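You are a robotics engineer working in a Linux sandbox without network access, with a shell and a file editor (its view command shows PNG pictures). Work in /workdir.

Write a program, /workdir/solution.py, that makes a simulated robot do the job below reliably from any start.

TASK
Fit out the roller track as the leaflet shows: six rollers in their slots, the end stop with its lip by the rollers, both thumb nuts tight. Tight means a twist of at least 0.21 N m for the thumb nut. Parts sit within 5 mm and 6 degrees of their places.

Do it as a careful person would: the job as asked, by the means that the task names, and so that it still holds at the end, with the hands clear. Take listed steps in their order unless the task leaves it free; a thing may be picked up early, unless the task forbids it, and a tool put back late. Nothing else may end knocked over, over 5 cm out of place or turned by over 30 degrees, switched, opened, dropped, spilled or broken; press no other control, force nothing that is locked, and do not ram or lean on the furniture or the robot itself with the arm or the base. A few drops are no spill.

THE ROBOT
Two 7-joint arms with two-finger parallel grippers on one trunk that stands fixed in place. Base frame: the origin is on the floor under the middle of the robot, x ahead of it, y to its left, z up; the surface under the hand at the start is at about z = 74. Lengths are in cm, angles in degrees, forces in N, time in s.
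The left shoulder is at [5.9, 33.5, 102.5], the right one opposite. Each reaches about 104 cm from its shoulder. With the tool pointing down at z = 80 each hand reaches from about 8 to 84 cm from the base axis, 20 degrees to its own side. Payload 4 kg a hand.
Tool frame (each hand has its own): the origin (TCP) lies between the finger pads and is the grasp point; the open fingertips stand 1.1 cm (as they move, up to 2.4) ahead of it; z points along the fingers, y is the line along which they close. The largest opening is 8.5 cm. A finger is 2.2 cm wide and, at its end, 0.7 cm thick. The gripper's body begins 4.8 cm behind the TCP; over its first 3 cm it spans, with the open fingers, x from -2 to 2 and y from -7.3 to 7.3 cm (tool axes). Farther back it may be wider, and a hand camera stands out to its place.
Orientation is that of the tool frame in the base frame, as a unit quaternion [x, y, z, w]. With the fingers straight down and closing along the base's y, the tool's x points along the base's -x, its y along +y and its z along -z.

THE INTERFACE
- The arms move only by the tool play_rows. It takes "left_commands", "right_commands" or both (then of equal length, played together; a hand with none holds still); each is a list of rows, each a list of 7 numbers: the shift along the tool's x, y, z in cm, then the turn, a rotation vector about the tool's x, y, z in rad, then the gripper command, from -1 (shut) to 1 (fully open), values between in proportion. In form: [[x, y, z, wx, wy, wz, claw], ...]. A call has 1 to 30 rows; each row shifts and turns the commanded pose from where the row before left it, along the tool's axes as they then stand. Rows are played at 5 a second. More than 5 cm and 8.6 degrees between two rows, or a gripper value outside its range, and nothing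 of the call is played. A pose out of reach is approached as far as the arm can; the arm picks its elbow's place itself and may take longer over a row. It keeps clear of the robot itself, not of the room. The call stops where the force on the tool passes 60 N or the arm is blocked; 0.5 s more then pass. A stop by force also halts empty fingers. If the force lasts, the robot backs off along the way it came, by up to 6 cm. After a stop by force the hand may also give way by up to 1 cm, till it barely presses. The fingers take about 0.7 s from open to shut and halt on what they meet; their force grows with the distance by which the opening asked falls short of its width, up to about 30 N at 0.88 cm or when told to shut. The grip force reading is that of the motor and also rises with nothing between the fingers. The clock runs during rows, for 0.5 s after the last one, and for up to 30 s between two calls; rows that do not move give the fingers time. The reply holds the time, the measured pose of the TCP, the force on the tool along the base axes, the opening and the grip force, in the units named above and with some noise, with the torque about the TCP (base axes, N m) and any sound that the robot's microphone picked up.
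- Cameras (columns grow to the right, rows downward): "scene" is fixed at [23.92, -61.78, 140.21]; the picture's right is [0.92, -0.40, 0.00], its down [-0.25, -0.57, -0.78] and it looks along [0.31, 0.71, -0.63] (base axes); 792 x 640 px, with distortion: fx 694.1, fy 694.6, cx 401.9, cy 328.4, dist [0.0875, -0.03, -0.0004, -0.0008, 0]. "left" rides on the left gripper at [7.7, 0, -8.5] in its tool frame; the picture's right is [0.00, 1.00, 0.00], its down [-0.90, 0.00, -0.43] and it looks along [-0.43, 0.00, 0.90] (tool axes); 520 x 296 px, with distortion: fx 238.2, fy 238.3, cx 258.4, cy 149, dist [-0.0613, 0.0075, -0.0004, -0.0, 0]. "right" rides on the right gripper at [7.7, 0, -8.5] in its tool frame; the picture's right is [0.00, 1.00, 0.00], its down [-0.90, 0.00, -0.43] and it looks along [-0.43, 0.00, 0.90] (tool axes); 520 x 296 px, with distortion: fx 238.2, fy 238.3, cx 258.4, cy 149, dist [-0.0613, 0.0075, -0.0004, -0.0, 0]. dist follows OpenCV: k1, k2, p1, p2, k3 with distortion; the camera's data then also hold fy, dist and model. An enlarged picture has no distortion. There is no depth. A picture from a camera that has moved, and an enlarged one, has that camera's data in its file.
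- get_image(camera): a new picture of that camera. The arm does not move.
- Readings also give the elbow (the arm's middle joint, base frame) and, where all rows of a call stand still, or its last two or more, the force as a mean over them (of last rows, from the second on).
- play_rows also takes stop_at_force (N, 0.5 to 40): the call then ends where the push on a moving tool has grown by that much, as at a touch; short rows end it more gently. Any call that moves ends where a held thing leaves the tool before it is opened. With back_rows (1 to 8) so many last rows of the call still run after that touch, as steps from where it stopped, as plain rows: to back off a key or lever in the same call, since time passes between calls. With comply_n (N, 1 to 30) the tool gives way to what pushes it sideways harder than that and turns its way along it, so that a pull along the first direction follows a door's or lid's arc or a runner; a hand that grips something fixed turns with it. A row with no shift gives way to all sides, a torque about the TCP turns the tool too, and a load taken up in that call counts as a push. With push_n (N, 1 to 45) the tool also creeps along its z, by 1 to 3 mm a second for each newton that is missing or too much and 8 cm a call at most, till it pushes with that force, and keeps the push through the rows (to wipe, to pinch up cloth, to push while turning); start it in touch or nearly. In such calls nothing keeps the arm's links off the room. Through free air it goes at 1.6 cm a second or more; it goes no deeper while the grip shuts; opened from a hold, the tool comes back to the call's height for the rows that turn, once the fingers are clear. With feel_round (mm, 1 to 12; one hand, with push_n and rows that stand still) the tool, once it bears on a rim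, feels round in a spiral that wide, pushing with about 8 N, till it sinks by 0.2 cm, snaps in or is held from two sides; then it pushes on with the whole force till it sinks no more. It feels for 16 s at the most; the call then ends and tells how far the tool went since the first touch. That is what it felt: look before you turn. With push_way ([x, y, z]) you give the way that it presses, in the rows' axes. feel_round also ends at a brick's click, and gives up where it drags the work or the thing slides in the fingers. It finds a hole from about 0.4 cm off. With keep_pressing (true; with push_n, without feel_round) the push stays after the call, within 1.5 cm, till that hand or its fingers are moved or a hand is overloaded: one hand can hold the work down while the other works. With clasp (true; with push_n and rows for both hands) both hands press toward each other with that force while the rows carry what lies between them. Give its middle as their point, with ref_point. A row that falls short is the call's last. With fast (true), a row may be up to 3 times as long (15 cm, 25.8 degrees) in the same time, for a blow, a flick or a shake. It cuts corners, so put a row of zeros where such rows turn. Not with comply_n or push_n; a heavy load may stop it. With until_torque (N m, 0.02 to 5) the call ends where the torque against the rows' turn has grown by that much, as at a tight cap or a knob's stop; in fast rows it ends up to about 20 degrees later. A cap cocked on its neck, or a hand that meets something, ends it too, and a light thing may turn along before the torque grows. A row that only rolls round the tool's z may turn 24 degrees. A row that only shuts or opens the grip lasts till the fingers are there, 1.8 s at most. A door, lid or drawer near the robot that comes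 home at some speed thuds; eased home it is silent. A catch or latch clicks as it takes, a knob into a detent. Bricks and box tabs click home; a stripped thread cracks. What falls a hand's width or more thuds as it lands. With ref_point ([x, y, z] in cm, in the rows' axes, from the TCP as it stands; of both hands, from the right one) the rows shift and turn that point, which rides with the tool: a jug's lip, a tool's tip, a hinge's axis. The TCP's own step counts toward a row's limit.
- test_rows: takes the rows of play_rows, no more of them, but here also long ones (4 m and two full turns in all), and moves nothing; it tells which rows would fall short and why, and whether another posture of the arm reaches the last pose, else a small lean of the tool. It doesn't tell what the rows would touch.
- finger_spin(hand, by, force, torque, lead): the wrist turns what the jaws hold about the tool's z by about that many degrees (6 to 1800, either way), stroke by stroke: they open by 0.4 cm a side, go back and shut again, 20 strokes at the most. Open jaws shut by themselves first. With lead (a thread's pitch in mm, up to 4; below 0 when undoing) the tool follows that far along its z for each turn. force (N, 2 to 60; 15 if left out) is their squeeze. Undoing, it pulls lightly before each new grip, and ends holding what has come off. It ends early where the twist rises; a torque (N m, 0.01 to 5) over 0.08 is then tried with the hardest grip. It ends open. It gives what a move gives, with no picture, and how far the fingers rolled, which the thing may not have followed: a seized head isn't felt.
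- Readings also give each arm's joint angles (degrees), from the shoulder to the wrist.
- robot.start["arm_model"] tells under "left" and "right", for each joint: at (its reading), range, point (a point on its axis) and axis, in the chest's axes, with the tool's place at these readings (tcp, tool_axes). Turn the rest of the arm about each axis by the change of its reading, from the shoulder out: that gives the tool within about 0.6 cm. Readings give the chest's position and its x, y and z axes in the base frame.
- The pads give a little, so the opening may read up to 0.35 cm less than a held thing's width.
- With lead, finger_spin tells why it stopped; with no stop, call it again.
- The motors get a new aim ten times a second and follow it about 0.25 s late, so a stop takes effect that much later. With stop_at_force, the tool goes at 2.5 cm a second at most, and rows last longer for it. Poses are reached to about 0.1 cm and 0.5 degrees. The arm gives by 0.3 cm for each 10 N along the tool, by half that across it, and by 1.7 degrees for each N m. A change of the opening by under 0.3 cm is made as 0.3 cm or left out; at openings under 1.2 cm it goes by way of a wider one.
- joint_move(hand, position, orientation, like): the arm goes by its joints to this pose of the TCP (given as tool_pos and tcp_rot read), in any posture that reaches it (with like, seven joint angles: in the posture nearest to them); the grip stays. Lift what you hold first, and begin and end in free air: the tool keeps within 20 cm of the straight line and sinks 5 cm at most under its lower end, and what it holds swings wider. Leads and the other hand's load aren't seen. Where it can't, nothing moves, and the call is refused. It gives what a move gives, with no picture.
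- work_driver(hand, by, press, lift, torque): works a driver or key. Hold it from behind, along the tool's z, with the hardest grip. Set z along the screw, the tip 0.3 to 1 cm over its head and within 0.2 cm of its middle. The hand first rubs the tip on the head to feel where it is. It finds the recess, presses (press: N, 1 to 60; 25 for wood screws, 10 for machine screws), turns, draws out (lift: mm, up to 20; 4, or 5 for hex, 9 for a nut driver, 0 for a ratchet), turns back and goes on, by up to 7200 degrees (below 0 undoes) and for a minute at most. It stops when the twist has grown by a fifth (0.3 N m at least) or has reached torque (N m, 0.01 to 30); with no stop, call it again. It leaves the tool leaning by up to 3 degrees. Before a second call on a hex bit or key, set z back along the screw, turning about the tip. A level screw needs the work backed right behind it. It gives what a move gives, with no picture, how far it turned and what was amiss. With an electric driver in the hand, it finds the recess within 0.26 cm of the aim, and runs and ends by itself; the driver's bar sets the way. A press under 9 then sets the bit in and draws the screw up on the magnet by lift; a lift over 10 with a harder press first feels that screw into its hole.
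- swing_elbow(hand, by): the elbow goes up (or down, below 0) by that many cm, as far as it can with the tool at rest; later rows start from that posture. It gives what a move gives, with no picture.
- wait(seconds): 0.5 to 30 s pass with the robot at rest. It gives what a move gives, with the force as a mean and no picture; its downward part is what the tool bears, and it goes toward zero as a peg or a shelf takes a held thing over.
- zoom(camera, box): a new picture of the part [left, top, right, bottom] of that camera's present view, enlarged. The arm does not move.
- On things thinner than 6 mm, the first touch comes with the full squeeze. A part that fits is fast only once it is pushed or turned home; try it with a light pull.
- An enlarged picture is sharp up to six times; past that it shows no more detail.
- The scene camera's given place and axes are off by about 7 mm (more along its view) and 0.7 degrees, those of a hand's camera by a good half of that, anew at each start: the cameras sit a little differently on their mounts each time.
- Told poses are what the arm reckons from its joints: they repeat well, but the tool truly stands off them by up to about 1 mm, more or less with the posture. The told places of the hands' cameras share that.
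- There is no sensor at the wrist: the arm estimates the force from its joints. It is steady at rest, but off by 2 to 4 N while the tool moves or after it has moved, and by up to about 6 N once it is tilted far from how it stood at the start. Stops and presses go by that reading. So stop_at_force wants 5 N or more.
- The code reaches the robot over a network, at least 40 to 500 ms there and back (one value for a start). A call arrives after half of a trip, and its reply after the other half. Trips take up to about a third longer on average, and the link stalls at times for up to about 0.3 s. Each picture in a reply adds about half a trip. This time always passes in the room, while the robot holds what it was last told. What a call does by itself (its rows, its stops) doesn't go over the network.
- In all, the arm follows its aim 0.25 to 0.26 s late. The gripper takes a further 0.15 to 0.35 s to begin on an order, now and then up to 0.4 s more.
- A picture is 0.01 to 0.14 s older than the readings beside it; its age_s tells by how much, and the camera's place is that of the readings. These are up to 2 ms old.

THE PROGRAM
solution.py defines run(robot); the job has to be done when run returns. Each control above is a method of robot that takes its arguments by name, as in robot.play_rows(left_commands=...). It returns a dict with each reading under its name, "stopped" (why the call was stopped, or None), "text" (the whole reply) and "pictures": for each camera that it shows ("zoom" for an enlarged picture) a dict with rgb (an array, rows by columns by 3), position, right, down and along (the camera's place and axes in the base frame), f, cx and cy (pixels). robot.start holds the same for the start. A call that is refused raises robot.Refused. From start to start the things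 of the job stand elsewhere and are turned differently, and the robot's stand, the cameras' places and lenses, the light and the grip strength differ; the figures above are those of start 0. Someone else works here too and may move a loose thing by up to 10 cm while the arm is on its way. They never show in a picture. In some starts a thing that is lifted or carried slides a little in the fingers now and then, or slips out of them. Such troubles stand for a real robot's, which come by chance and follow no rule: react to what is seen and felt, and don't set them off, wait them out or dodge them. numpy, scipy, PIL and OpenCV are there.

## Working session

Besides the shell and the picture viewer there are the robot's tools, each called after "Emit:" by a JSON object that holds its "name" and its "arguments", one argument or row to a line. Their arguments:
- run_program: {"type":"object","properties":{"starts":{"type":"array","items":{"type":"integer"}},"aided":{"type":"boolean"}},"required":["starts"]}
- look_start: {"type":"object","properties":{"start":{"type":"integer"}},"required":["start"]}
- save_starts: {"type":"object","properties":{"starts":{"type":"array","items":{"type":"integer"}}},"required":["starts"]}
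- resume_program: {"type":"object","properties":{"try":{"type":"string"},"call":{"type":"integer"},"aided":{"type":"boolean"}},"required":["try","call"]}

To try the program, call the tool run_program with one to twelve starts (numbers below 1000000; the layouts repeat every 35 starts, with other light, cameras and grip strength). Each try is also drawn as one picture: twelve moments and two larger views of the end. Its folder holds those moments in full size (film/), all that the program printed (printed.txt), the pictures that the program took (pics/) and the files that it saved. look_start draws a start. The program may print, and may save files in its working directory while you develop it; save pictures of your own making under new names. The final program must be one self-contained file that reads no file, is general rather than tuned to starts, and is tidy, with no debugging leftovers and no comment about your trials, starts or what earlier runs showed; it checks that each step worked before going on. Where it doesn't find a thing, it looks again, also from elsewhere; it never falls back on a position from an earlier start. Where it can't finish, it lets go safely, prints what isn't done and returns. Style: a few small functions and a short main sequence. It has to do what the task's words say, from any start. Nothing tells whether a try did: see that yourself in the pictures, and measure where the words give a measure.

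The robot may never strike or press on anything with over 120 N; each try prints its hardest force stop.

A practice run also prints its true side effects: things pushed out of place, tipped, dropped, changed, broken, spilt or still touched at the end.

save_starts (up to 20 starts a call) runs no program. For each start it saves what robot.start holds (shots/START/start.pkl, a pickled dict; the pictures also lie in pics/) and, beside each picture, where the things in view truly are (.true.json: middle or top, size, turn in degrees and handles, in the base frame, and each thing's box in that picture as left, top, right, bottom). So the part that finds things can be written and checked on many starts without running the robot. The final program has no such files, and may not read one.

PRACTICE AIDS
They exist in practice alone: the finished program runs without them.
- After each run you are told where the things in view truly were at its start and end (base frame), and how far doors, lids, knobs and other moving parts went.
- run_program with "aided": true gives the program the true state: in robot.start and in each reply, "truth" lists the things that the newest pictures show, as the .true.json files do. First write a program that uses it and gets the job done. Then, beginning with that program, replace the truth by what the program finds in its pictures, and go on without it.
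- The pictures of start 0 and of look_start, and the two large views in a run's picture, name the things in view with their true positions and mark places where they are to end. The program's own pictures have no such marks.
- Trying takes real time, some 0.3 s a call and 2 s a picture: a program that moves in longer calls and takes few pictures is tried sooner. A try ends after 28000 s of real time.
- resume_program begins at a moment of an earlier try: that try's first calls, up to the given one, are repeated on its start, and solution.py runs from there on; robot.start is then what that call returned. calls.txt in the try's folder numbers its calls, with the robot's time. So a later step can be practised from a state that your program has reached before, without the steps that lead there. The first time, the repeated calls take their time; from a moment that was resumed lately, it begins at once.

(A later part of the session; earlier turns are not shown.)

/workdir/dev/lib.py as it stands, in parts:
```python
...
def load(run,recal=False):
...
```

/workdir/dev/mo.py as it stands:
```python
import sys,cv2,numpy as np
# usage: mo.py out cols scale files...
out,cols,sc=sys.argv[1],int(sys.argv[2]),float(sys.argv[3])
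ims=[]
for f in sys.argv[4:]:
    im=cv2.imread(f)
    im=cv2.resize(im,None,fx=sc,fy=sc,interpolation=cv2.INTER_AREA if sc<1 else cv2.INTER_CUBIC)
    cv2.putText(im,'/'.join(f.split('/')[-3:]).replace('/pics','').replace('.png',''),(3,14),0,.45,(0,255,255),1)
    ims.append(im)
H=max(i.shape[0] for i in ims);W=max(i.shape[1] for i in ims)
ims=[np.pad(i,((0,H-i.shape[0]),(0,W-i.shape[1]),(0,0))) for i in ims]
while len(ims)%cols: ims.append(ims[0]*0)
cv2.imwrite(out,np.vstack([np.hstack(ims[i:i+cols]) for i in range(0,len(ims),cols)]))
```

View /workdir/dev/a.png

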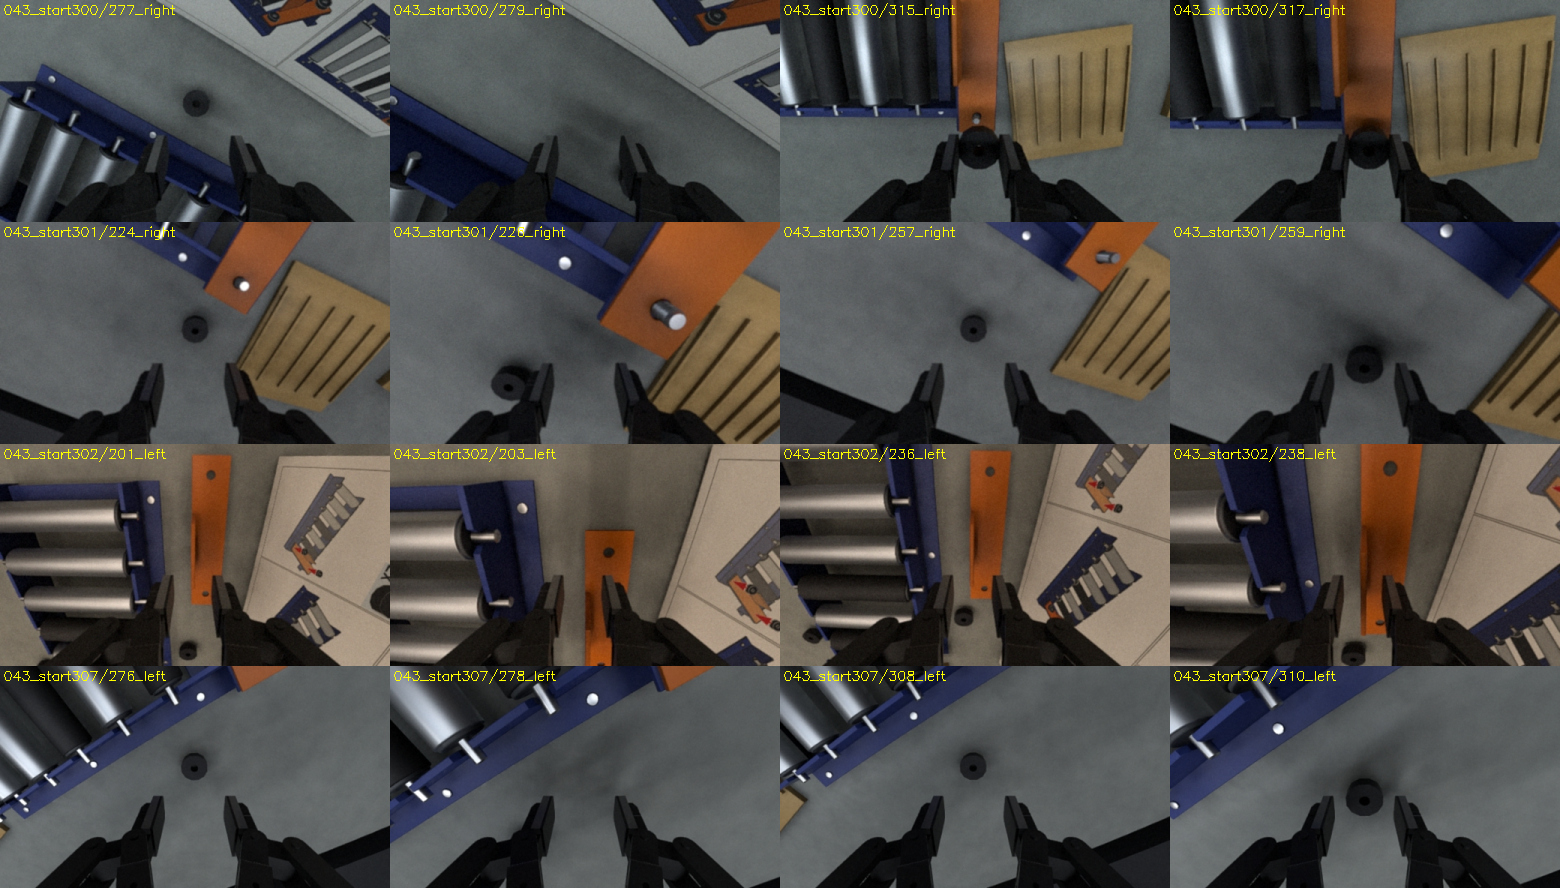

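Emit:
{"name": "run_program", "arguments": {
  "starts": [312,313,314,315,316,317,318,319,320,321,322,323],
  "aided": false
}}

```text
start 312: the program ran to its end; ended at 873 s after 238 calls; force stops 0; side effects: none; picture: runs/044_start312/film.png
truly, at the start (base frame, cm): steel roller middle [50.7, -21.9, 76.3], turned 69.0 degrees; steel roller middle [67.0, 44.5, 76.3], turned 70.0 degrees; steel roller middle [48.5, -27.7, 76.3], turned 69.0 degrees; rubber roller middle [64.9, 38.7, 76.3], turned 70.0 degrees; steel roller middle [62.8, 32.8, 76.3], turned 70.0 degrees; rubber roller middle [52.9, -16.1, 76.3], turned 69.0 degrees; end stop middle [75.0, 13.0, 76.5], turned 19.0 degrees; thumb nut middle [77.2, -1.6, 74.8], turned -54.0 degrees; thumb nut middle [73.2, -16.1, 74.8], turned -29.0 degrees; roller board middle [50.7, -21.9, 74.6], turned -111.0 degrees; tape hub middle [55.3, -40.6, 76.4], turned 90.0 degrees; roller board middle [64.9, 38.7, 74.6], turned -110.0 degrees; hub board middle [60.0, -46.0, 74.6], turned -90.0 degrees; tape hub middle [64.7, -46.0, 76.4], turned 90.0 degrees; tape hub middle [55.3, -51.4, 76.4], turned 90.0 degrees; roller track leaflet middle [91.9, 8.4, 87.3], turned -90.0 degrees
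truly, at the end (base frame, cm): steel roller middle [60.0, 3.0, 78.0], turned 90.0 degrees; steel roller middle [60.1, 18.0, 78.0], turned 90.0 degrees; steel roller middle [60.0, 13.0, 78.0], turned 90.0 degrees; rubber roller middle [60.0, -2.0, 78.0], turned 90.0 degrees; steel roller middle [60.0, 23.0, 78.0], turned 90.0 degrees; rubber roller middle [60.0, 8.0, 78.0], turned 90.0 degrees; end stop middle [60.0, -8.8, 81.5], turned -90.0 degrees; thumb nut middle [52.4, -8.8, 80.2], turned -77.0 degrees; thumb nut middle [67.6, -8.8, 80.2], turned -97.0 degrees; tape hub middle [55.3, -40.6, 76.4], turned 90.0 degrees; tape hub middle [55.3, -51.4, 76.4], turned 90.0 degrees; hub board middle [60.0, -46.0, 74.6], turned -90.0 degrees; roller board middle [50.7, -21.9, 74.6], turned -111.0 degrees; tape hub middle [64.7, -46.0, 76.4], turned 90.0 degrees; label feeder middle [58.6, 62.5, 77.7], turned -90.0 degrees; roller board middle [64.9, 38.7, 74.6], turned -110.0 degrees

start 313: the program ran to its end; ended at 886 s after 253 calls; force stops 0; side effects: none; picture: runs/044_start313/film.png
truly, at the start (base frame, cm): steel roller middle [59.8, -22.8, 76.3], turned 83.0 degrees; steel roller middle [60.2, 48.0, 76.3], turned 59.0 degrees; steel roller middle [59.0, -29.0, 76.3], turned 83.0 degrees; rubber roller middle [57.0, 42.7, 76.3], turned 59.0 degrees; steel roller middle [53.8, 37.4, 76.3], turned 59.0 degrees; rubber roller middle [60.6, -16.7, 76.3], turned 83.0 degrees; end stop middle [73.4, 21.9, 76.5], turned 7.0 degrees; thumb nut middle [62.1, 11.7, 74.8], turned 21.0 degrees; thumb nut middle [73.3, -2.5, 74.8], turned 96.0 degrees; roller board middle [59.8, -22.8, 74.6], turned -97.0 degrees; tape hub middle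 [55.3, -40.6, 76.4], turned 90.0 degrees; roller board middle [57.0, 42.7, 74.6], turned -121.0 degrees
truly, at the end (base frame, cm): steel roller middle [60.0, 13.0, 78.0], turned 90.0 degrees; steel roller middle [60.1, 18.0, 78.0], turned 90.0 degrees; steel roller middle [60.1, 3.0, 78.0], turned 90.0 degrees; rubber roller middle [60.0, 8.0, 78.0], turned 90.0 degrees; steel roller middle [60.1, 23.0, 78.0], turned 90.0 degrees; rubber roller middle [59.9, -2.0, 78.0], turned 90.0 degrees; end stop middle [60.0, -8.9, 81.5], turned -90.0 degrees; thumb nut middle [67.6, -8.8, 80.2], turned -53.0 degrees; thumb nut middle [52.4, -8.8, 80.2], turned 35.0 degrees; tape hub middle [55.3, -40.6, 76.4], turned 90.0 degrees; tape hub middle [55.3, -51.4, 76.4], turned 90.0 degrees; roller board middle [57.0, 42.6, 74.6], turned -121.0 degrees; address label middle [54.5, 62.5, 81.5], turned -90.0 degrees; hub board middle [60.0, -46.0, 74.6], turned -90.0 degrees; tape hub middle [64.7, -46.0, 76.4], turned 90.0 degrees; label feeder middle [58.6, 62.5, 77.7], turned -90.0 degrees
truly, parts that move: teal mailer right inner wall turns from 90 (shut) to 0 (open) degrees: 0 at the start, 0 to 0 on the way, 0 at the end; teal mailer right wall top turns from 90 (shut) to 0 (open) degrees: 0 at the start, 0 to 0 on the way, 0 at the end; teal mailer right outer wall turns from 90 (shut) to 0 (open) degrees: -0 at the start, -0 to -0 on the way, -0 at the end

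start 314: the program ran to its end; ended at 935 s after 268 calls; force stops 0; side effects: none; picture: runs/044_start314/film.png
truly, at the start (base frame, cm): steel roller middle [54.2, -24.0, 76.3], turned 90.0 degrees; steel roller middle [60.7, 47.5, 76.3], turned 77.0 degrees; steel roller middle [54.2, -30.2, 76.3], turned 90.0 degrees; rubber roller middle [59.3, 41.4, 76.3], turned 77.0 degrees; steel roller middle [57.9, 35.4, 76.3], turned 77.0 degrees; rubber roller middle [54.2, -17.8, 76.3], turned 90.0 degrees; end stop middle [59.2, 13.9, 76.5], turned 0.0 degrees; thumb nut middle [73.9, -5.2, 74.8], turned -23.0 degrees; thumb nut middle [75.0, -13.9, 74.8], turned -43.0 degrees; roller board middle [54.2, -24.0, 74.6], turned -90.0 degrees; roller board middle [59.3, 41.4, 74.6], turned -103.0 degrees; roller track leaflet middle [87.7, 15.8, 87.3], turned -91.0 degrees; tape hub middle [55.3, -40.6, 76.4], turned 90.0 degrees
truly, at the end (base frame, cm): steel roller middle [60.0, 13.0, 78.0], turned 90.0 degrees; steel roller middle [60.1, 18.1, 78.0], turned 90.0 degrees; steel roller middle [60.0, 3.0, 78.0], turned 90.0 degrees; rubber roller middle [60.0, 8.0, 78.0], turned 90.0 degrees; steel roller middle [60.0, 23.0, 78.0], turned 90.0 degrees; rubber roller middle [60.0, -2.0, 78.0], turned 90.0 degrees; end stop middle [59.9, -8.9, 81.5], turned -90.0 degrees; thumb nut middle [52.4, -8.8, 80.2], turned -81.0 degrees; thumb nut middle [67.6, -8.8, 80.2], turned 141.0 degrees; tape hub middle [55.3, -40.6, 76.4], turned 90.0 degrees; tape hub middle [55.3, -51.4, 76.4], turned 90.0 degrees; address label middle [54.5, 62.5, 81.5], turned -90.0 degrees; roller board middle [59.3, 41.4, 74.6], turned -103.0 degrees; hub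 board middle [60.0, -46.0, 74.6], turned -90.0 degrees; roller board middle [54.2, -24.0, 74.6], turned -90.0 degrees; tape hub middle [64.7, -46.0, 76.4], turned 90.0 degrees
truly, parts that move: teal mailer right lid wing turns from 90 (shut) to 0 (open) degrees: 0 at the start, 0 to 0 on the way, 0 at the end; teal mailer right back ear turns from 90 (shut) to 0 (open) degrees: 0 at the start, 0 to 0 on the way, 0 at the end

start 315: the program ran to its end; ended at 910 s after 246 calls; force stops 0; side effects: none; picture: runs/044_start315/film.png
truly, at the start (base frame, cm): steel roller middle [55.2, -23.2, 76.3], turned 94.0 degrees; steel roller middle [60.2, 45.5, 76.3], turned 69.0 degrees; steel roller middle [55.6, -29.4, 76.3], turned 94.0 degrees; rubber roller middle [58.0, 39.7, 76.3], turned 69.0 degrees; steel roller middle [55.8, 33.9, 76.3], turned 69.0 degrees; rubber roller middle [54.8, -17.0, 76.3], turned 94.0 degrees; end stop middle [75.1, 16.8, 76.5], turned 13.0 degrees; thumb nut middle [58.0, 11.9, 74.8], turned -157.0 degrees; thumb nut middle [72.0, -16.2, 74.8], turned -47.0 degrees; roller board middle [55.2, -23.2, 74.6], turned -86.0 degrees; tape hub middle [55.3, -40.6, 76.4], turned 90.0 degrees; hub board middle [60.0, -46.0, 74.6], turned -90.0 degrees; tape hub middle [55.3, -51.4, 76.4], turned 90.0 degrees; tape hub middle [64.7, -46.0, 76.4], turned 90.0 degrees; roller board middle [58.0, 39.7, 74.6], turned -111.0 degrees
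truly, at the end (base frame, cm): steel roller middle [60.1, 13.1, 78.0], turned 90.0 degrees; steel roller middle [60.2, 18.0, 78.0], turned 90.0 degrees; steel roller middle [60.0, 3.0, 78.0], turned 90.0 degrees; rubber roller middle [60.0, 8.0, 78.0], turned 90.0 degrees; steel roller middle [60.0, 23.0, 78.0], turned 90.0 degrees; rubber roller middle [60.1, -1.9, 78.0], turned 90.0 degrees; end stop middle [60.0, -8.8, 81.5], turned -90.0 degrees; thumb nut middle [52.4, -8.8, 80.2], turned -107.0 degrees; tape hub middle [55.3, -40.6, 76.4], turned 90.0 degrees; tape hub middle [55.3, -51.4, 76.4], turned 90.0 degrees; address label middle [54.5, 62.5, 81.5], turned -90.0 degrees; roller board middle [58.0, 39.7, 74.6], turned -111.0 degrees; hub board middle [60.0, -46.0, 74.6], turned -90.0 degrees; tape hub middle [64.7, -46.0, 76.4], turned 90.0 degrees; roller board middle [55.2, -23.2, 74.6], turned -86.0 degrees; label feeder middle [58.6, 62.5, 77.7], turned -90.0 degrees
truly, parts that move: teal mailer right inner wall turns from 90 (shut) to 0 (open) degrees: 0 at the start, 0 to 0 on the way, 0 at the end; teal mailer lid turns from 90 (shut) to 0 (open) degrees: -0 at the start, -0 to -0 on the way, -0 at the end

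start 316: the program ran to its end; ended at 910 s after 241 calls; force stops 0; side effects: none; picture: runs/044_start316/film.png
truly, at the start (base frame, cm): steel roller middle [57.1, -22.8, 76.3], turned 107.0 degrees; steel roller middle [53.7, 43.4, 76.3], turned 91.0 degrees; steel roller middle [58.9, -28.8, 76.3], turned 107.0 degrees; rubber roller middle [53.8, 37.2, 76.3], turned 91.0 degrees; steel roller middle [53.9, 31.0, 76.3], turned 91.0 degrees; rubber roller middle [55.3, -16.9, 76.3], turned 107.0 degrees; end stop middle [76.0, 12.4, 76.5], turned -7.0 degrees; thumb nut middle [75.3, -2.8, 74.8], turned 50.0 degrees; thumb nut middle [76.1, -10.2, 74.8], turned 32.0 degrees; roller board middle [57.1, -22.8, 74.6], turned -73.0 degrees; tape hub middle [55.3, -40.6, 76.4], turned 90.0 degrees; roller board middle [53.8, 37.2, 74.6], turned -89.0 degrees
truly, at the end (base frame, cm): steel roller middle [60.0, 13.0, 78.0], turned 90.0 degrees; steel roller middle [60.0, 18.0, 78.0], turned 90.0 degrees; steel roller middle [60.0, 3.0, 78.0], turned 90.0 degrees; rubber roller middle [60.0, 8.0, 78.0], turned 90.0 degrees; steel roller middle [60.1, 23.0, 78.0], turned 90.0 degrees; rubber roller middle [60.1, -2.0, 78.0], turned 90.0 degrees; end stop middle [59.9, -8.9, 81.5], turned -90.0 degrees; thumb nut middle [67.6, -8.8, 80.2], turned -145.0 degrees; tape hub middle [55.3, -40.6, 76.4], turned 90.0 degrees; roller board middle [53.8, 37.2, 74.6], turned -89.0 degrees; tape hub middle [55.3, -51.4, 76.4], turned 90.0 degrees; address label middle [54.5, 62.5, 81.5], turned -90.0 degrees; hub board middle [60.0, -46.0, 74.6], turned -90.0 degrees; tape hub middle [64.7, -46.0, 76.4], turned 90.0 degrees; label feeder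 middle [58.6, 62.5, 77.7], turned -90.0 degrees; roller board middle [57.1, -22.8, 74.6], turned -73.0 degrees
truly, parts that move: teal mailer right inner wall turns from 90 (shut) to 0 (open) degrees: 0 at the start, 0 to 0 on the way, 0 at the end

start 317: the program ran to its end; ended at 1091 s after 284 calls; force stops 0; side effects: none; picture: runs/044_start317/film.png
truly, at the start (base frame, cm): steel roller middle [68.4, -23.3, 76.3], turned 104.0 degrees; steel roller middle [56.2, 44.5, 76.3], turned 94.0 degrees; steel roller middle [69.9, -29.3, 76.3], turned 104.0 degrees; rubber roller middle [56.6, 38.3, 76.3], turned 94.0 degrees; steel roller middle [57.0, 32.1, 76.3], turned 94.0 degrees; rubber roller middle [66.9, -17.3, 76.3], turned 104.0 degrees; end stop middle [74.5, 26.4, 76.5], turned 12.0 degrees; thumb nut middle [76.9, 8.3, 74.8], turned -33.0 degrees; thumb nut middle [75.4, -7.3, 74.8], turned 69.0 degrees; roller board middle [56.6, 38.3, 74.6], turned -86.0 degrees; tape hub middle [55.3, -40.6, 76.4], turned 90.0 degrees; roller board middle [68.4, -23.3, 74.6], turned -76.0 degrees; address label middle [54.5, 62.5, 81.5], turned -90.0 degrees
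truly, at the end (base frame, cm): steel roller middle [60.0, 13.0, 78.0], turned 90.0 degrees; steel roller middle [60.0, 18.0, 78.0], turned 90.0 degrees; steel roller middle [60.1, 3.0, 78.0], turned 90.0 degrees; rubber roller middle [59.9, 8.0, 78.0], turned 90.0 degrees; steel roller middle [60.0, 23.0, 78.0], turned 90.0 degrees; rubber roller middle [59.9, -2.0, 78.0], turned 90.0 degrees; end stop middle [60.0, -8.8, 81.5], turned -90.0 degrees; thumb nut middle [52.4, -8.8, 80.2], turned 93.0 degrees; thumb nut middle [67.6, -8.8, 80.2], turned -121.0 degrees; tape hub middle [55.3, -40.6, 76.4], turned 90.0 degrees; tape hub middle [55.3, -51.4, 76.4], turned 90.0 degrees; roller board middle [56.6, 38.3, 74.6], turned -86.0 degrees; address label middle [54.5, 62.5, 81.5], turned -90.0 degrees; hub board middle [60.0, -46.0, 74.6], turned -90.0 degrees; tape hub middle [64.7, -46.0, 76.4], turned 90.0 degrees; label feeder middle [58.6, 62.5, 77.7], turned -90.0 degrees
truly, parts that move: teal mailer right inner wall turns from 90 (shut) to 0 (open) degrees: 0 at the start, 0 to 0 on the way, 0 at the end; teal mailer right wall top turns from 90 (shut) to 0 (open) degrees: 0 at the start, 0 to 0 on the way, 0 at the end; teal mailer right outer wall turns from 90 (shut) to 0 (open) degrees: -0 at the start, -0 to -0 on the way, -0 at the end
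Looking again for the nut step: the part is not where it was

start 318: the program ran to its end; ended at 1140 s after 323 calls; force stops 0; side effects: none; picture: runs/044_start318/film.png
truly, at the start (base frame, cm): steel roller middle [54.4, -24.1, 76.3], turned 98.0 degrees; steel roller middle [50.4, 43.3, 76.3], turned 111.0 degrees; steel roller middle [55.2, -30.2, 76.3], turned 98.0 degrees; rubber roller middle [52.6, 37.5, 76.3], turned 111.0 degrees; steel roller middle [54.8, 31.7, 76.3], turned 111.0 degrees; rubber roller middle [53.5, -17.9, 76.3], turned 98.0 degrees; end stop middle [75.7, 22.2, 76.5], turned 2.0 degrees; thumb nut middle [74.3, 5.1, 74.8], turned 77.0 degrees; thumb nut middle [76.2, -1.8, 74.8], turned -14.0 degrees; roller board middle [54.4, -24.1, 74.6], turned -82.0 degrees; tape hub middle [55.3, -40.6, 76.4], turned 90.0 degrees; hub board middle [60.0, -46.0, 74.6], turned -90.0 degrees; tape hub middle [64.7, -46.0, 76.4], turned 90.0 degrees; roller board middle [52.6, 37.5, 74.6], turned -69.0 degrees; tape hub middle [55.3, -51.4, 76.4], turned 90.0 degrees
truly, at the end (base frame, cm): steel roller middle [60.1, 13.0, 78.0], turned 90.0 degrees; steel roller middle [60.1, 18.0, 78.0], turned 90.0 degrees; steel roller middle [60.1, 3.0, 78.0], turned 90.0 degrees; rubber roller middle [60.0, 8.0, 78.0], turned 90.0 degrees; steel roller middle [60.1, 23.0, 78.0], turned 90.0 degrees; rubber roller middle [60.1, -2.0, 78.0], turned 90.0 degrees; end stop middle [59.9, -8.8, 81.5], turned -90.0 degrees; thumb nut middle [52.4, -8.8, 80.2], turned 53.0 degrees; thumb nut middle [67.6, -8.8, 80.2], turned -73.0 degrees; tape hub middle [55.3, -40.6, 76.4], turned 90.0 degrees; roller board middle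 [52.6, 37.5, 74.6], turned -69.0 degrees; tape hub middle [55.3, -51.4, 76.4], turned 90.0 degrees; address label middle [54.6, 62.5, 81.5], turned -90.0 degrees; hub board middle [60.0, -46.0, 74.6], turned -90.0 degrees; roller board middle [54.4, -24.0, 74.6], turned -82.0 degrees; tape hub middle [64.7, -46.0, 76.4], turned 90.0 degrees
truly, parts that move: teal mailer right inner wall turns from 90 (shut) to 0 (open) degrees: 0 at the start, 0 to 0 on the way, 0 at the end; teal mailer right wall top turns from 90 (shut) to 0 (open) degrees: 0 at the start, 0 to 0 on the way, 0 at the end
Looking again for the stop step: the hand was stopped on its way
Looking again for the stop step: the hand was stopped on its way

start 319: the program ran to its end; ended at 919 s after 271 calls; force stops 0; side effects: none; picture: runs/044_start319/film.png
truly, at the start (base frame, cm): steel roller middle [59.6, -22.6, 76.3], turned 84.0 degrees; steel roller middle [49.5, 43.0, 76.3], turned 111.0 degrees; steel roller middle [58.9, -28.7, 76.3], turned 84.0 degrees; rubber roller middle [51.7, 37.2, 76.3], turned 111.0 degrees; steel roller middle [54.0, 31.4, 76.3], turned 111.0 degrees; rubber roller middle [60.3, -16.4, 76.3], turned 84.0 degrees; end stop middle [74.3, 20.2, 76.5], turned -172.0 degrees; thumb nut middle [75.4, -1.3, 74.8], turned -92.0 degrees; thumb nut middle [72.0, -10.0, 74.8], turned -74.0 degrees; roller board middle [51.7, 37.2, 74.6], turned -69.0 degrees; roller board middle [59.6, -22.6, 74.6], turned -96.0 degrees; tape hub middle [55.3, -40.6, 76.4], turned 90.0 degrees
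truly, at the end (base frame, cm): steel roller middle [60.0, 13.1, 78.0], turned 90.0 degrees; steel roller middle [60.0, 18.1, 78.0], turned 90.0 degrees; steel roller middle [60.1, 3.1, 78.0], turned 90.0 degrees; rubber roller middle [60.1, 8.0, 78.0], turned 90.0 degrees; steel roller middle [60.1, 23.0, 78.0], turned 90.0 degrees; rubber roller middle [60.1, -1.9, 78.0], turned 90.0 degrees; end stop middle [59.9, -8.7, 81.5], turned -90.0 degrees; thumb nut middle [67.6, -8.8, 80.2], turned -85.0 degrees; tape hub middle [55.3, -40.6, 76.4], turned 90.0 degrees; roller board middle [51.8, 37.2, 74.6], turned -69.0 degrees; tape hub middle [55.3, -51.4, 76.4], turned 90.0 degrees; hub board middle [60.0, -46.0, 74.6], turned -90.0 degrees; tape hub middle [64.7, -46.0, 76.4], turned 90.0 degrees; label feeder middle [58.6, 62.5, 77.7], turned -90.0 degrees; roller board middle [59.6, -22.5, 74.6], turned -96.0 degrees; triple tape dispenser middle [61.5, -67.0, 78.6], turned -90.0 degrees
truly, parts that move: teal mailer right inner wall turns from 90 (shut) to 0 (open) degrees: 0 at the start, 0 to 0 on the way, 0 at the end; teal mailer right wall top turns from 90 (shut) to 0 (open) degrees: 0 at the start, 0 to 0 on the way, 0 at the end; teal mailer right outer wall turns from 90 (shut) to 0 (open) degrees: -0 at the start, -0 to -0 on the way, -0 at the end; teal mailer right back ear turns from 90 (shut) to 0 (open) degrees: 0 at the start, 0 to 0 on the way, 0 at the end
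Looking again for the nut step: the part is not where it was

start 320: the program ran to its end; ended at 1086 s after 350 calls; force stops 0; side effects: none; picture: runs/044_start320/film.png
truly, at the start (base frame, cm): steel roller middle [73.3, -25.9, 76.3], turned 86.0 degrees; steel roller middle [50.5, 42.4, 76.3], turned 121.0 degrees; steel roller middle [72.8, -32.1, 76.3], turned 86.0 degrees; rubber roller middle [53.7, 37.1, 76.3], turned 121.0 degrees; steel roller middle [56.9, 31.8, 76.3], turned 121.0 degrees; rubber roller middle [73.7, -19.7, 76.3], turned 86.0 degrees; end stop middle [79.9, 19.7, 76.5], turned 5.0 degrees; thumb nut middle [66.5, 14.7, 74.8], turned -40.0 degrees; thumb nut middle [63.2, -1.3, 74.8], turned 110.0 degrees; tape hub middle [60.3, -40.6, 76.4], turned 90.0 degrees; roller board middle [73.3, -25.9, 74.6], turned -94.0 degrees; roller board middle [53.7, 37.1, 74.6], turned -59.0 degrees; hub board middle [65.0, -46.0, 74.6], turned -90.0 degrees; tape hub middle [69.7, -46.0, 76.4], turned 90.0 degrees; tape hub middle [60.3, -51.4, 76.4], turned 90.0 degrees
truly, at the end (base frame, cm): steel roller middle [65.0, 13.0, 78.0], turned 90.0 degrees; steel roller middle [65.0, 23.0, 78.0], turned 90.0 degrees; steel roller middle [64.9, 3.0, 78.0], turned 90.0 degrees; rubber roller middle [65.1, 8.0, 78.0], turned 90.0 degrees; steel roller middle [65.1, 18.0, 78.0], turned 90.0 degrees; rubber roller middle [65.0, -2.0, 78.0], turned 90.0 degrees; end stop middle [65.0, -8.8, 81.5], turned -89.0 degrees; thumb nut middle [57.4, -8.8, 80.2], turned -95.0 degrees; thumb nut middle [72.6, -8.8, 80.2], turned -10.0 degrees; roller board middle [53.7, 37.1, 74.6], turned -59.0 degrees; tape hub middle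 [60.3, -40.6, 76.4], turned 90.0 degrees; tape hub middle [60.3, -51.4, 76.4], turned 90.0 degrees; address label middle [59.6, 62.5, 81.5], turned -90.0 degrees; hub board middle [65.0, -46.0, 74.6], turned -90.0 degrees; tape hub middle [69.7, -46.0, 76.4], turned 90.0 degrees; label feeder middle [63.6, 62.5, 77.7], turned -90.0 degrees
truly, parts that move: teal mailer right inner wall turns from 90 (shut) to 0 (open) degrees: 0 at the start, 0 to 0 on the way, 0 at the end
Looking again for the steel step: the part is not where it was

start 321: the program ran to its end; ended at 956 s after 290 calls; force stops 0; side effects: none; picture: runs/044_start321/film.png
truly, at the start (base frame, cm): steel roller middle [53.0, -13.6, 76.3], turned 94.0 degrees; steel roller middle [59.8, 55.1, 76.3], turned 76.0 degrees; steel roller middle [53.4, -19.8, 76.3], turned 94.0 degrees; rubber roller middle [58.3, 49.1, 76.3], turned 76.0 degrees; steel roller middle [56.8, 43.1, 76.3], turned 76.0 degrees; rubber roller middle [52.5, -7.4, 76.3], turned 94.0 degrees; end stop middle [73.8, 41.2, 76.5], turned 10.0 degrees; thumb nut middle [75.8, 14.1, 74.8], turned 171.0 degrees; thumb nut middle [70.7, -3.9, 74.8], turned -164.0 degrees; roller board middle [53.0, -13.6, 74.6], turned -86.0 degrees; tape hub middle [55.3, -30.6, 76.4], turned 90.0 degrees; roller board middle [58.3, 49.1, 74.6], turned -104.0 degrees; hub board middle [60.0, -36.0, 74.6], turned -90.0 degrees
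truly, at the end (base frame, cm): steel roller middle [60.1, 23.0, 78.0], turned 90.0 degrees; steel roller middle [60.0, 28.0, 78.0], turned 90.0 degrees; steel roller middle [60.1, 13.0, 78.0], turned 90.0 degrees; rubber roller middle [60.0, 18.0, 78.0], turned 90.0 degrees; steel roller middle [60.1, 33.0, 78.0], turned 90.0 degrees; rubber roller middle [60.1, 8.0, 78.0], turned 90.0 degrees; end stop middle [60.1, 1.1, 81.5], turned -90.0 degrees; thumb nut middle [52.4, 1.2, 80.2], turned -30.0 degrees; thumb nut middle [67.6, 1.2, 80.2], turned 107.0 degrees; tape hub middle [55.3, -41.4, 76.4], turned 90.0 degrees; tape hub middle [55.3, -30.6, 76.4], turned 90.0 degrees; roller board middle [58.3, 49.1, 74.6], turned -104.0 degrees; hub board middle [60.0, -36.0, 74.6], turned -90.0 degrees; triple tape dispenser middle [61.5, -57.0, 78.6], turned -90.0 degrees; tape hub middle [64.7, -36.0, 76.4], turned 90.0 degrees; address label middle [54.5, 72.5, 81.5], turned -90.0 degrees
truly, parts that move: teal mailer right back ear turns from 90 (shut) to 0 (open) degrees: 0 at the start, 0 to 0 on the way, 0 at the end
Looking again for the nut step: the hand was stopped on its way
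Looking again for the nut step: the part is not where it was

start 322: the program ran to its end; ended at 796 s after 223 calls; force stops 0; side effects: none; picture: runs/044_start322/film.png
truly, at the start (base frame, cm): steel roller middle [49.2, -34.4, 76.3], turned 99.0 degrees; steel roller middle [64.6, 36.5, 76.3], turned 106.0 degrees; steel roller middle [50.1, -40.5, 76.3], turned 99.0 degrees; rubber roller middle [66.2, 30.5, 76.3], turned 106.0 degrees; steel roller middle [67.9, 24.5, 76.3], turned 106.0 degrees; rubber roller middle [48.3, -28.3, 76.3], turned 99.0 degrees; end stop middle [75.0, 7.8, 76.5], turned 9.0 degrees; thumb nut middle [71.7, -11.7, 74.8], turned 145.0 degrees; thumb nut middle [72.0, -19.1, 74.8], turned -172.0 degrees; roller board middle [49.2, -34.4, 74.6], turned -81.0 degrees; roller board middle [66.2, 30.5, 74.6], turned -74.0 degrees; tape hub middle [55.3, -50.6, 76.4], turned 90.0 degrees; address label middle [54.5, 52.5, 81.5], turned -90.0 degrees; hub board middle [60.0, -56.0, 74.6], turned -90.0 degrees; tape hub middle [55.3, -61.4, 76.4], turned 90.0 degrees; tape hub middle [64.7, -56.0, 76.4], turned 90.0 degrees
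truly, at the end (base frame, cm): steel roller middle [60.0, 3.1, 78.0], turned 90.0 degrees; steel roller middle [60.1, 8.0, 78.0], turned 90.0 degrees; steel roller middle [60.0, -6.9, 78.0], turned 90.0 degrees; rubber roller middle [60.0, -12.0, 78.0], turned 90.0 degrees; steel roller middle [60.1, 13.0, 78.0], turned 90.0 degrees; rubber roller middle [60.0, -1.9, 78.0], turned 90.0 degrees; end stop middle [60.0, -18.7, 81.5], turned -90.0 degrees; thumb nut middle [67.6, -18.8, 80.2], turned 98.0 degrees; thumb nut middle [52.4, -18.8, 80.2], turned 171.0 degrees; address label middle [54.5, 52.5, 81.5], turned -90.0 degrees; roller board middle [49.2, -34.4, 74.6], turned -81.0 degrees; tape hub middle [55.3, -50.6, 76.4], turned 90.0 degrees; label feeder middle [58.6, 52.5, 77.7], turned -90.0 degrees; tape hub middle [55.3, -61.4, 76.4], turned 90.0 degrees; hub board middle [60.0, -56.0, 74.6], turned -90.0 degrees; tape hub middle [64.7, -56.0, 76.4], turned 90.0 degrees
truly, parts that move: teal mailer right inner wall turns from 90 (shut) to 0 (open) degrees: 0 at the start, 0 to 0 on the way, 0 at the end

start 323: the program ran to its end; ended at 996 s after 278 calls; force stops 0; side effects: none; picture: runs/044_start323/film.png
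truly, at the start (base frame, cm): steel roller middle [50.3, -20.9, 76.3], turned 100.0 degrees; steel roller middle [54.0, 42.5, 76.3], turned 92.0 degrees; steel roller middle [51.4, -27.0, 76.3], turned 100.0 degrees; rubber roller middle [54.2, 36.3, 76.3], turned 92.0 degrees; steel roller middle [54.4, 30.1, 76.3], turned 92.0 degrees; rubber roller middle [49.3, -14.8, 76.3], turned 100.0 degrees; end stop middle [74.3, 19.6, 76.5], turned -3.0 degrees; thumb nut middle [75.7, -2.9, 74.8], turned -55.0 degrees; thumb nut middle [70.3, 0.1, 74.8], turned 5.0 degrees; roller board middle [54.2, 36.3, 74.6], turned -88.0 degrees; roller board middle [50.3, -20.9, 74.6], turned -80.0 degrees; tape hub middle [55.3, -40.6, 76.4], turned 90.0 degrees; address label middle [54.6, 62.5, 81.5], turned -90.0 degrees
truly, at the end (base frame, cm): steel roller middle [60.0, 13.0, 78.0], turned 90.0 degrees; steel roller middle [60.1, 23.0, 78.0], turned 90.0 degrees; steel roller middle [60.1, 3.0, 78.0], turned 90.0 degrees; rubber roller middle [60.1, 8.0, 78.0], turned 90.0 degrees; steel roller middle [60.1, 18.0, 78.0], turned 90.0 degrees; rubber roller middle [60.0, -2.0, 78.0], turned 90.0 degrees; end stop middle [60.1, -8.8, 81.5], turned -90.0 degrees; thumb nut middle [52.4, -8.8, 80.2], turned 129.0 degrees; thumb nut middle [67.6, -8.8, 80.2], turned -5.0 degrees; tape hub middle [55.3, -40.6, 76.4], turned 90.0 degrees; roller board middle [54.2, 36.3, 74.6], turned -88.0 degrees; tape hub middle [55.3, -51.4, 76.4], turned 90.0 degrees; hub board middle [60.0, -46.0, 74.6], turned -90.0 degrees; roller board middle [50.3, -20.9, 74.6], turned -80.0 degrees; tape hub middle [64.7, -46.0, 76.4], turned 90.0 degrees; teal mailer right inner wall middle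 [37.3, 69.2, 74.1], turned to 0.0 degrees (shut 90.0, open 0.0)
truly, parts that move: teal mailer right inner wall turns from 90 (shut) to 0 (open) degrees: 0 at the start, 0 to 0 on the way, 0 at the end; teal mailer right wall top turns from 90 (shut) to 0 (open) degrees: 0 at the start, 0 to 0 on the way, 0 at the end; teal mailer right outer wall turns from 90 (shut) to 0 (open) degrees: -0 at the start, -0 to -0 on the way, -0 at the end; teal mailer right back ear turns from 90 (shut) to 0 (open) degrees: 0 at the start, 0 to 0 on the way, 0 at the end
Looking again for the stop step: the hand was stopped on its way
```

```bash
cd /workdir; cat > dev/t81.py <<'EOF'
# t81.py RUN: the pictures just before each re-survey of a clean run, and the last picture
import sys,glob,json,os
for run in sys.argv[1:]:
    d=glob.glob(f'/workdir/runs/{run}*')[0]
    pics=sorted(glob.glob(d+'/pics/*_left.png')+glob.glob(d+'/pics/*_right.png'))
    side=[os.path.basename(p)[:-4].split('_')[1] for p in pics]
    z=[json.load(open(p[:-4]+'.json'))['position'][2] for p in pics]
    for i in range(14,len(pics)-9):
        if side[i:i+10]==['left']*5+['right']*5 and min(z[i:i+4]+z[i+5:i+9])>100: print(pics[i-2],pics[i-1],pics[i],pics[i+5])
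EOF
python3 dev/mo.py dev/a.png 4 0.72 $(for s in 315 316 319 323; do ls runs/044_start$s/pics/*.png | tail -1; done) $(python3 dev/t81.py 044_start318 044_start320 044_start321 044_start323); python3 dev/t81.py 044_start317 044_start319 | sed 's/.workdir.runs.//g'
```

```text
044_start317/pics/253_left.png 044_start317/pics/255_left.png 044_start317/pics/259_left.png 044_start317/pics/272_right.png
044_start319/pics/236_right.png 044_start319/pics/238_right.png 044_start319/pics/244_left.png 044_start319/pics/257_right.png
```

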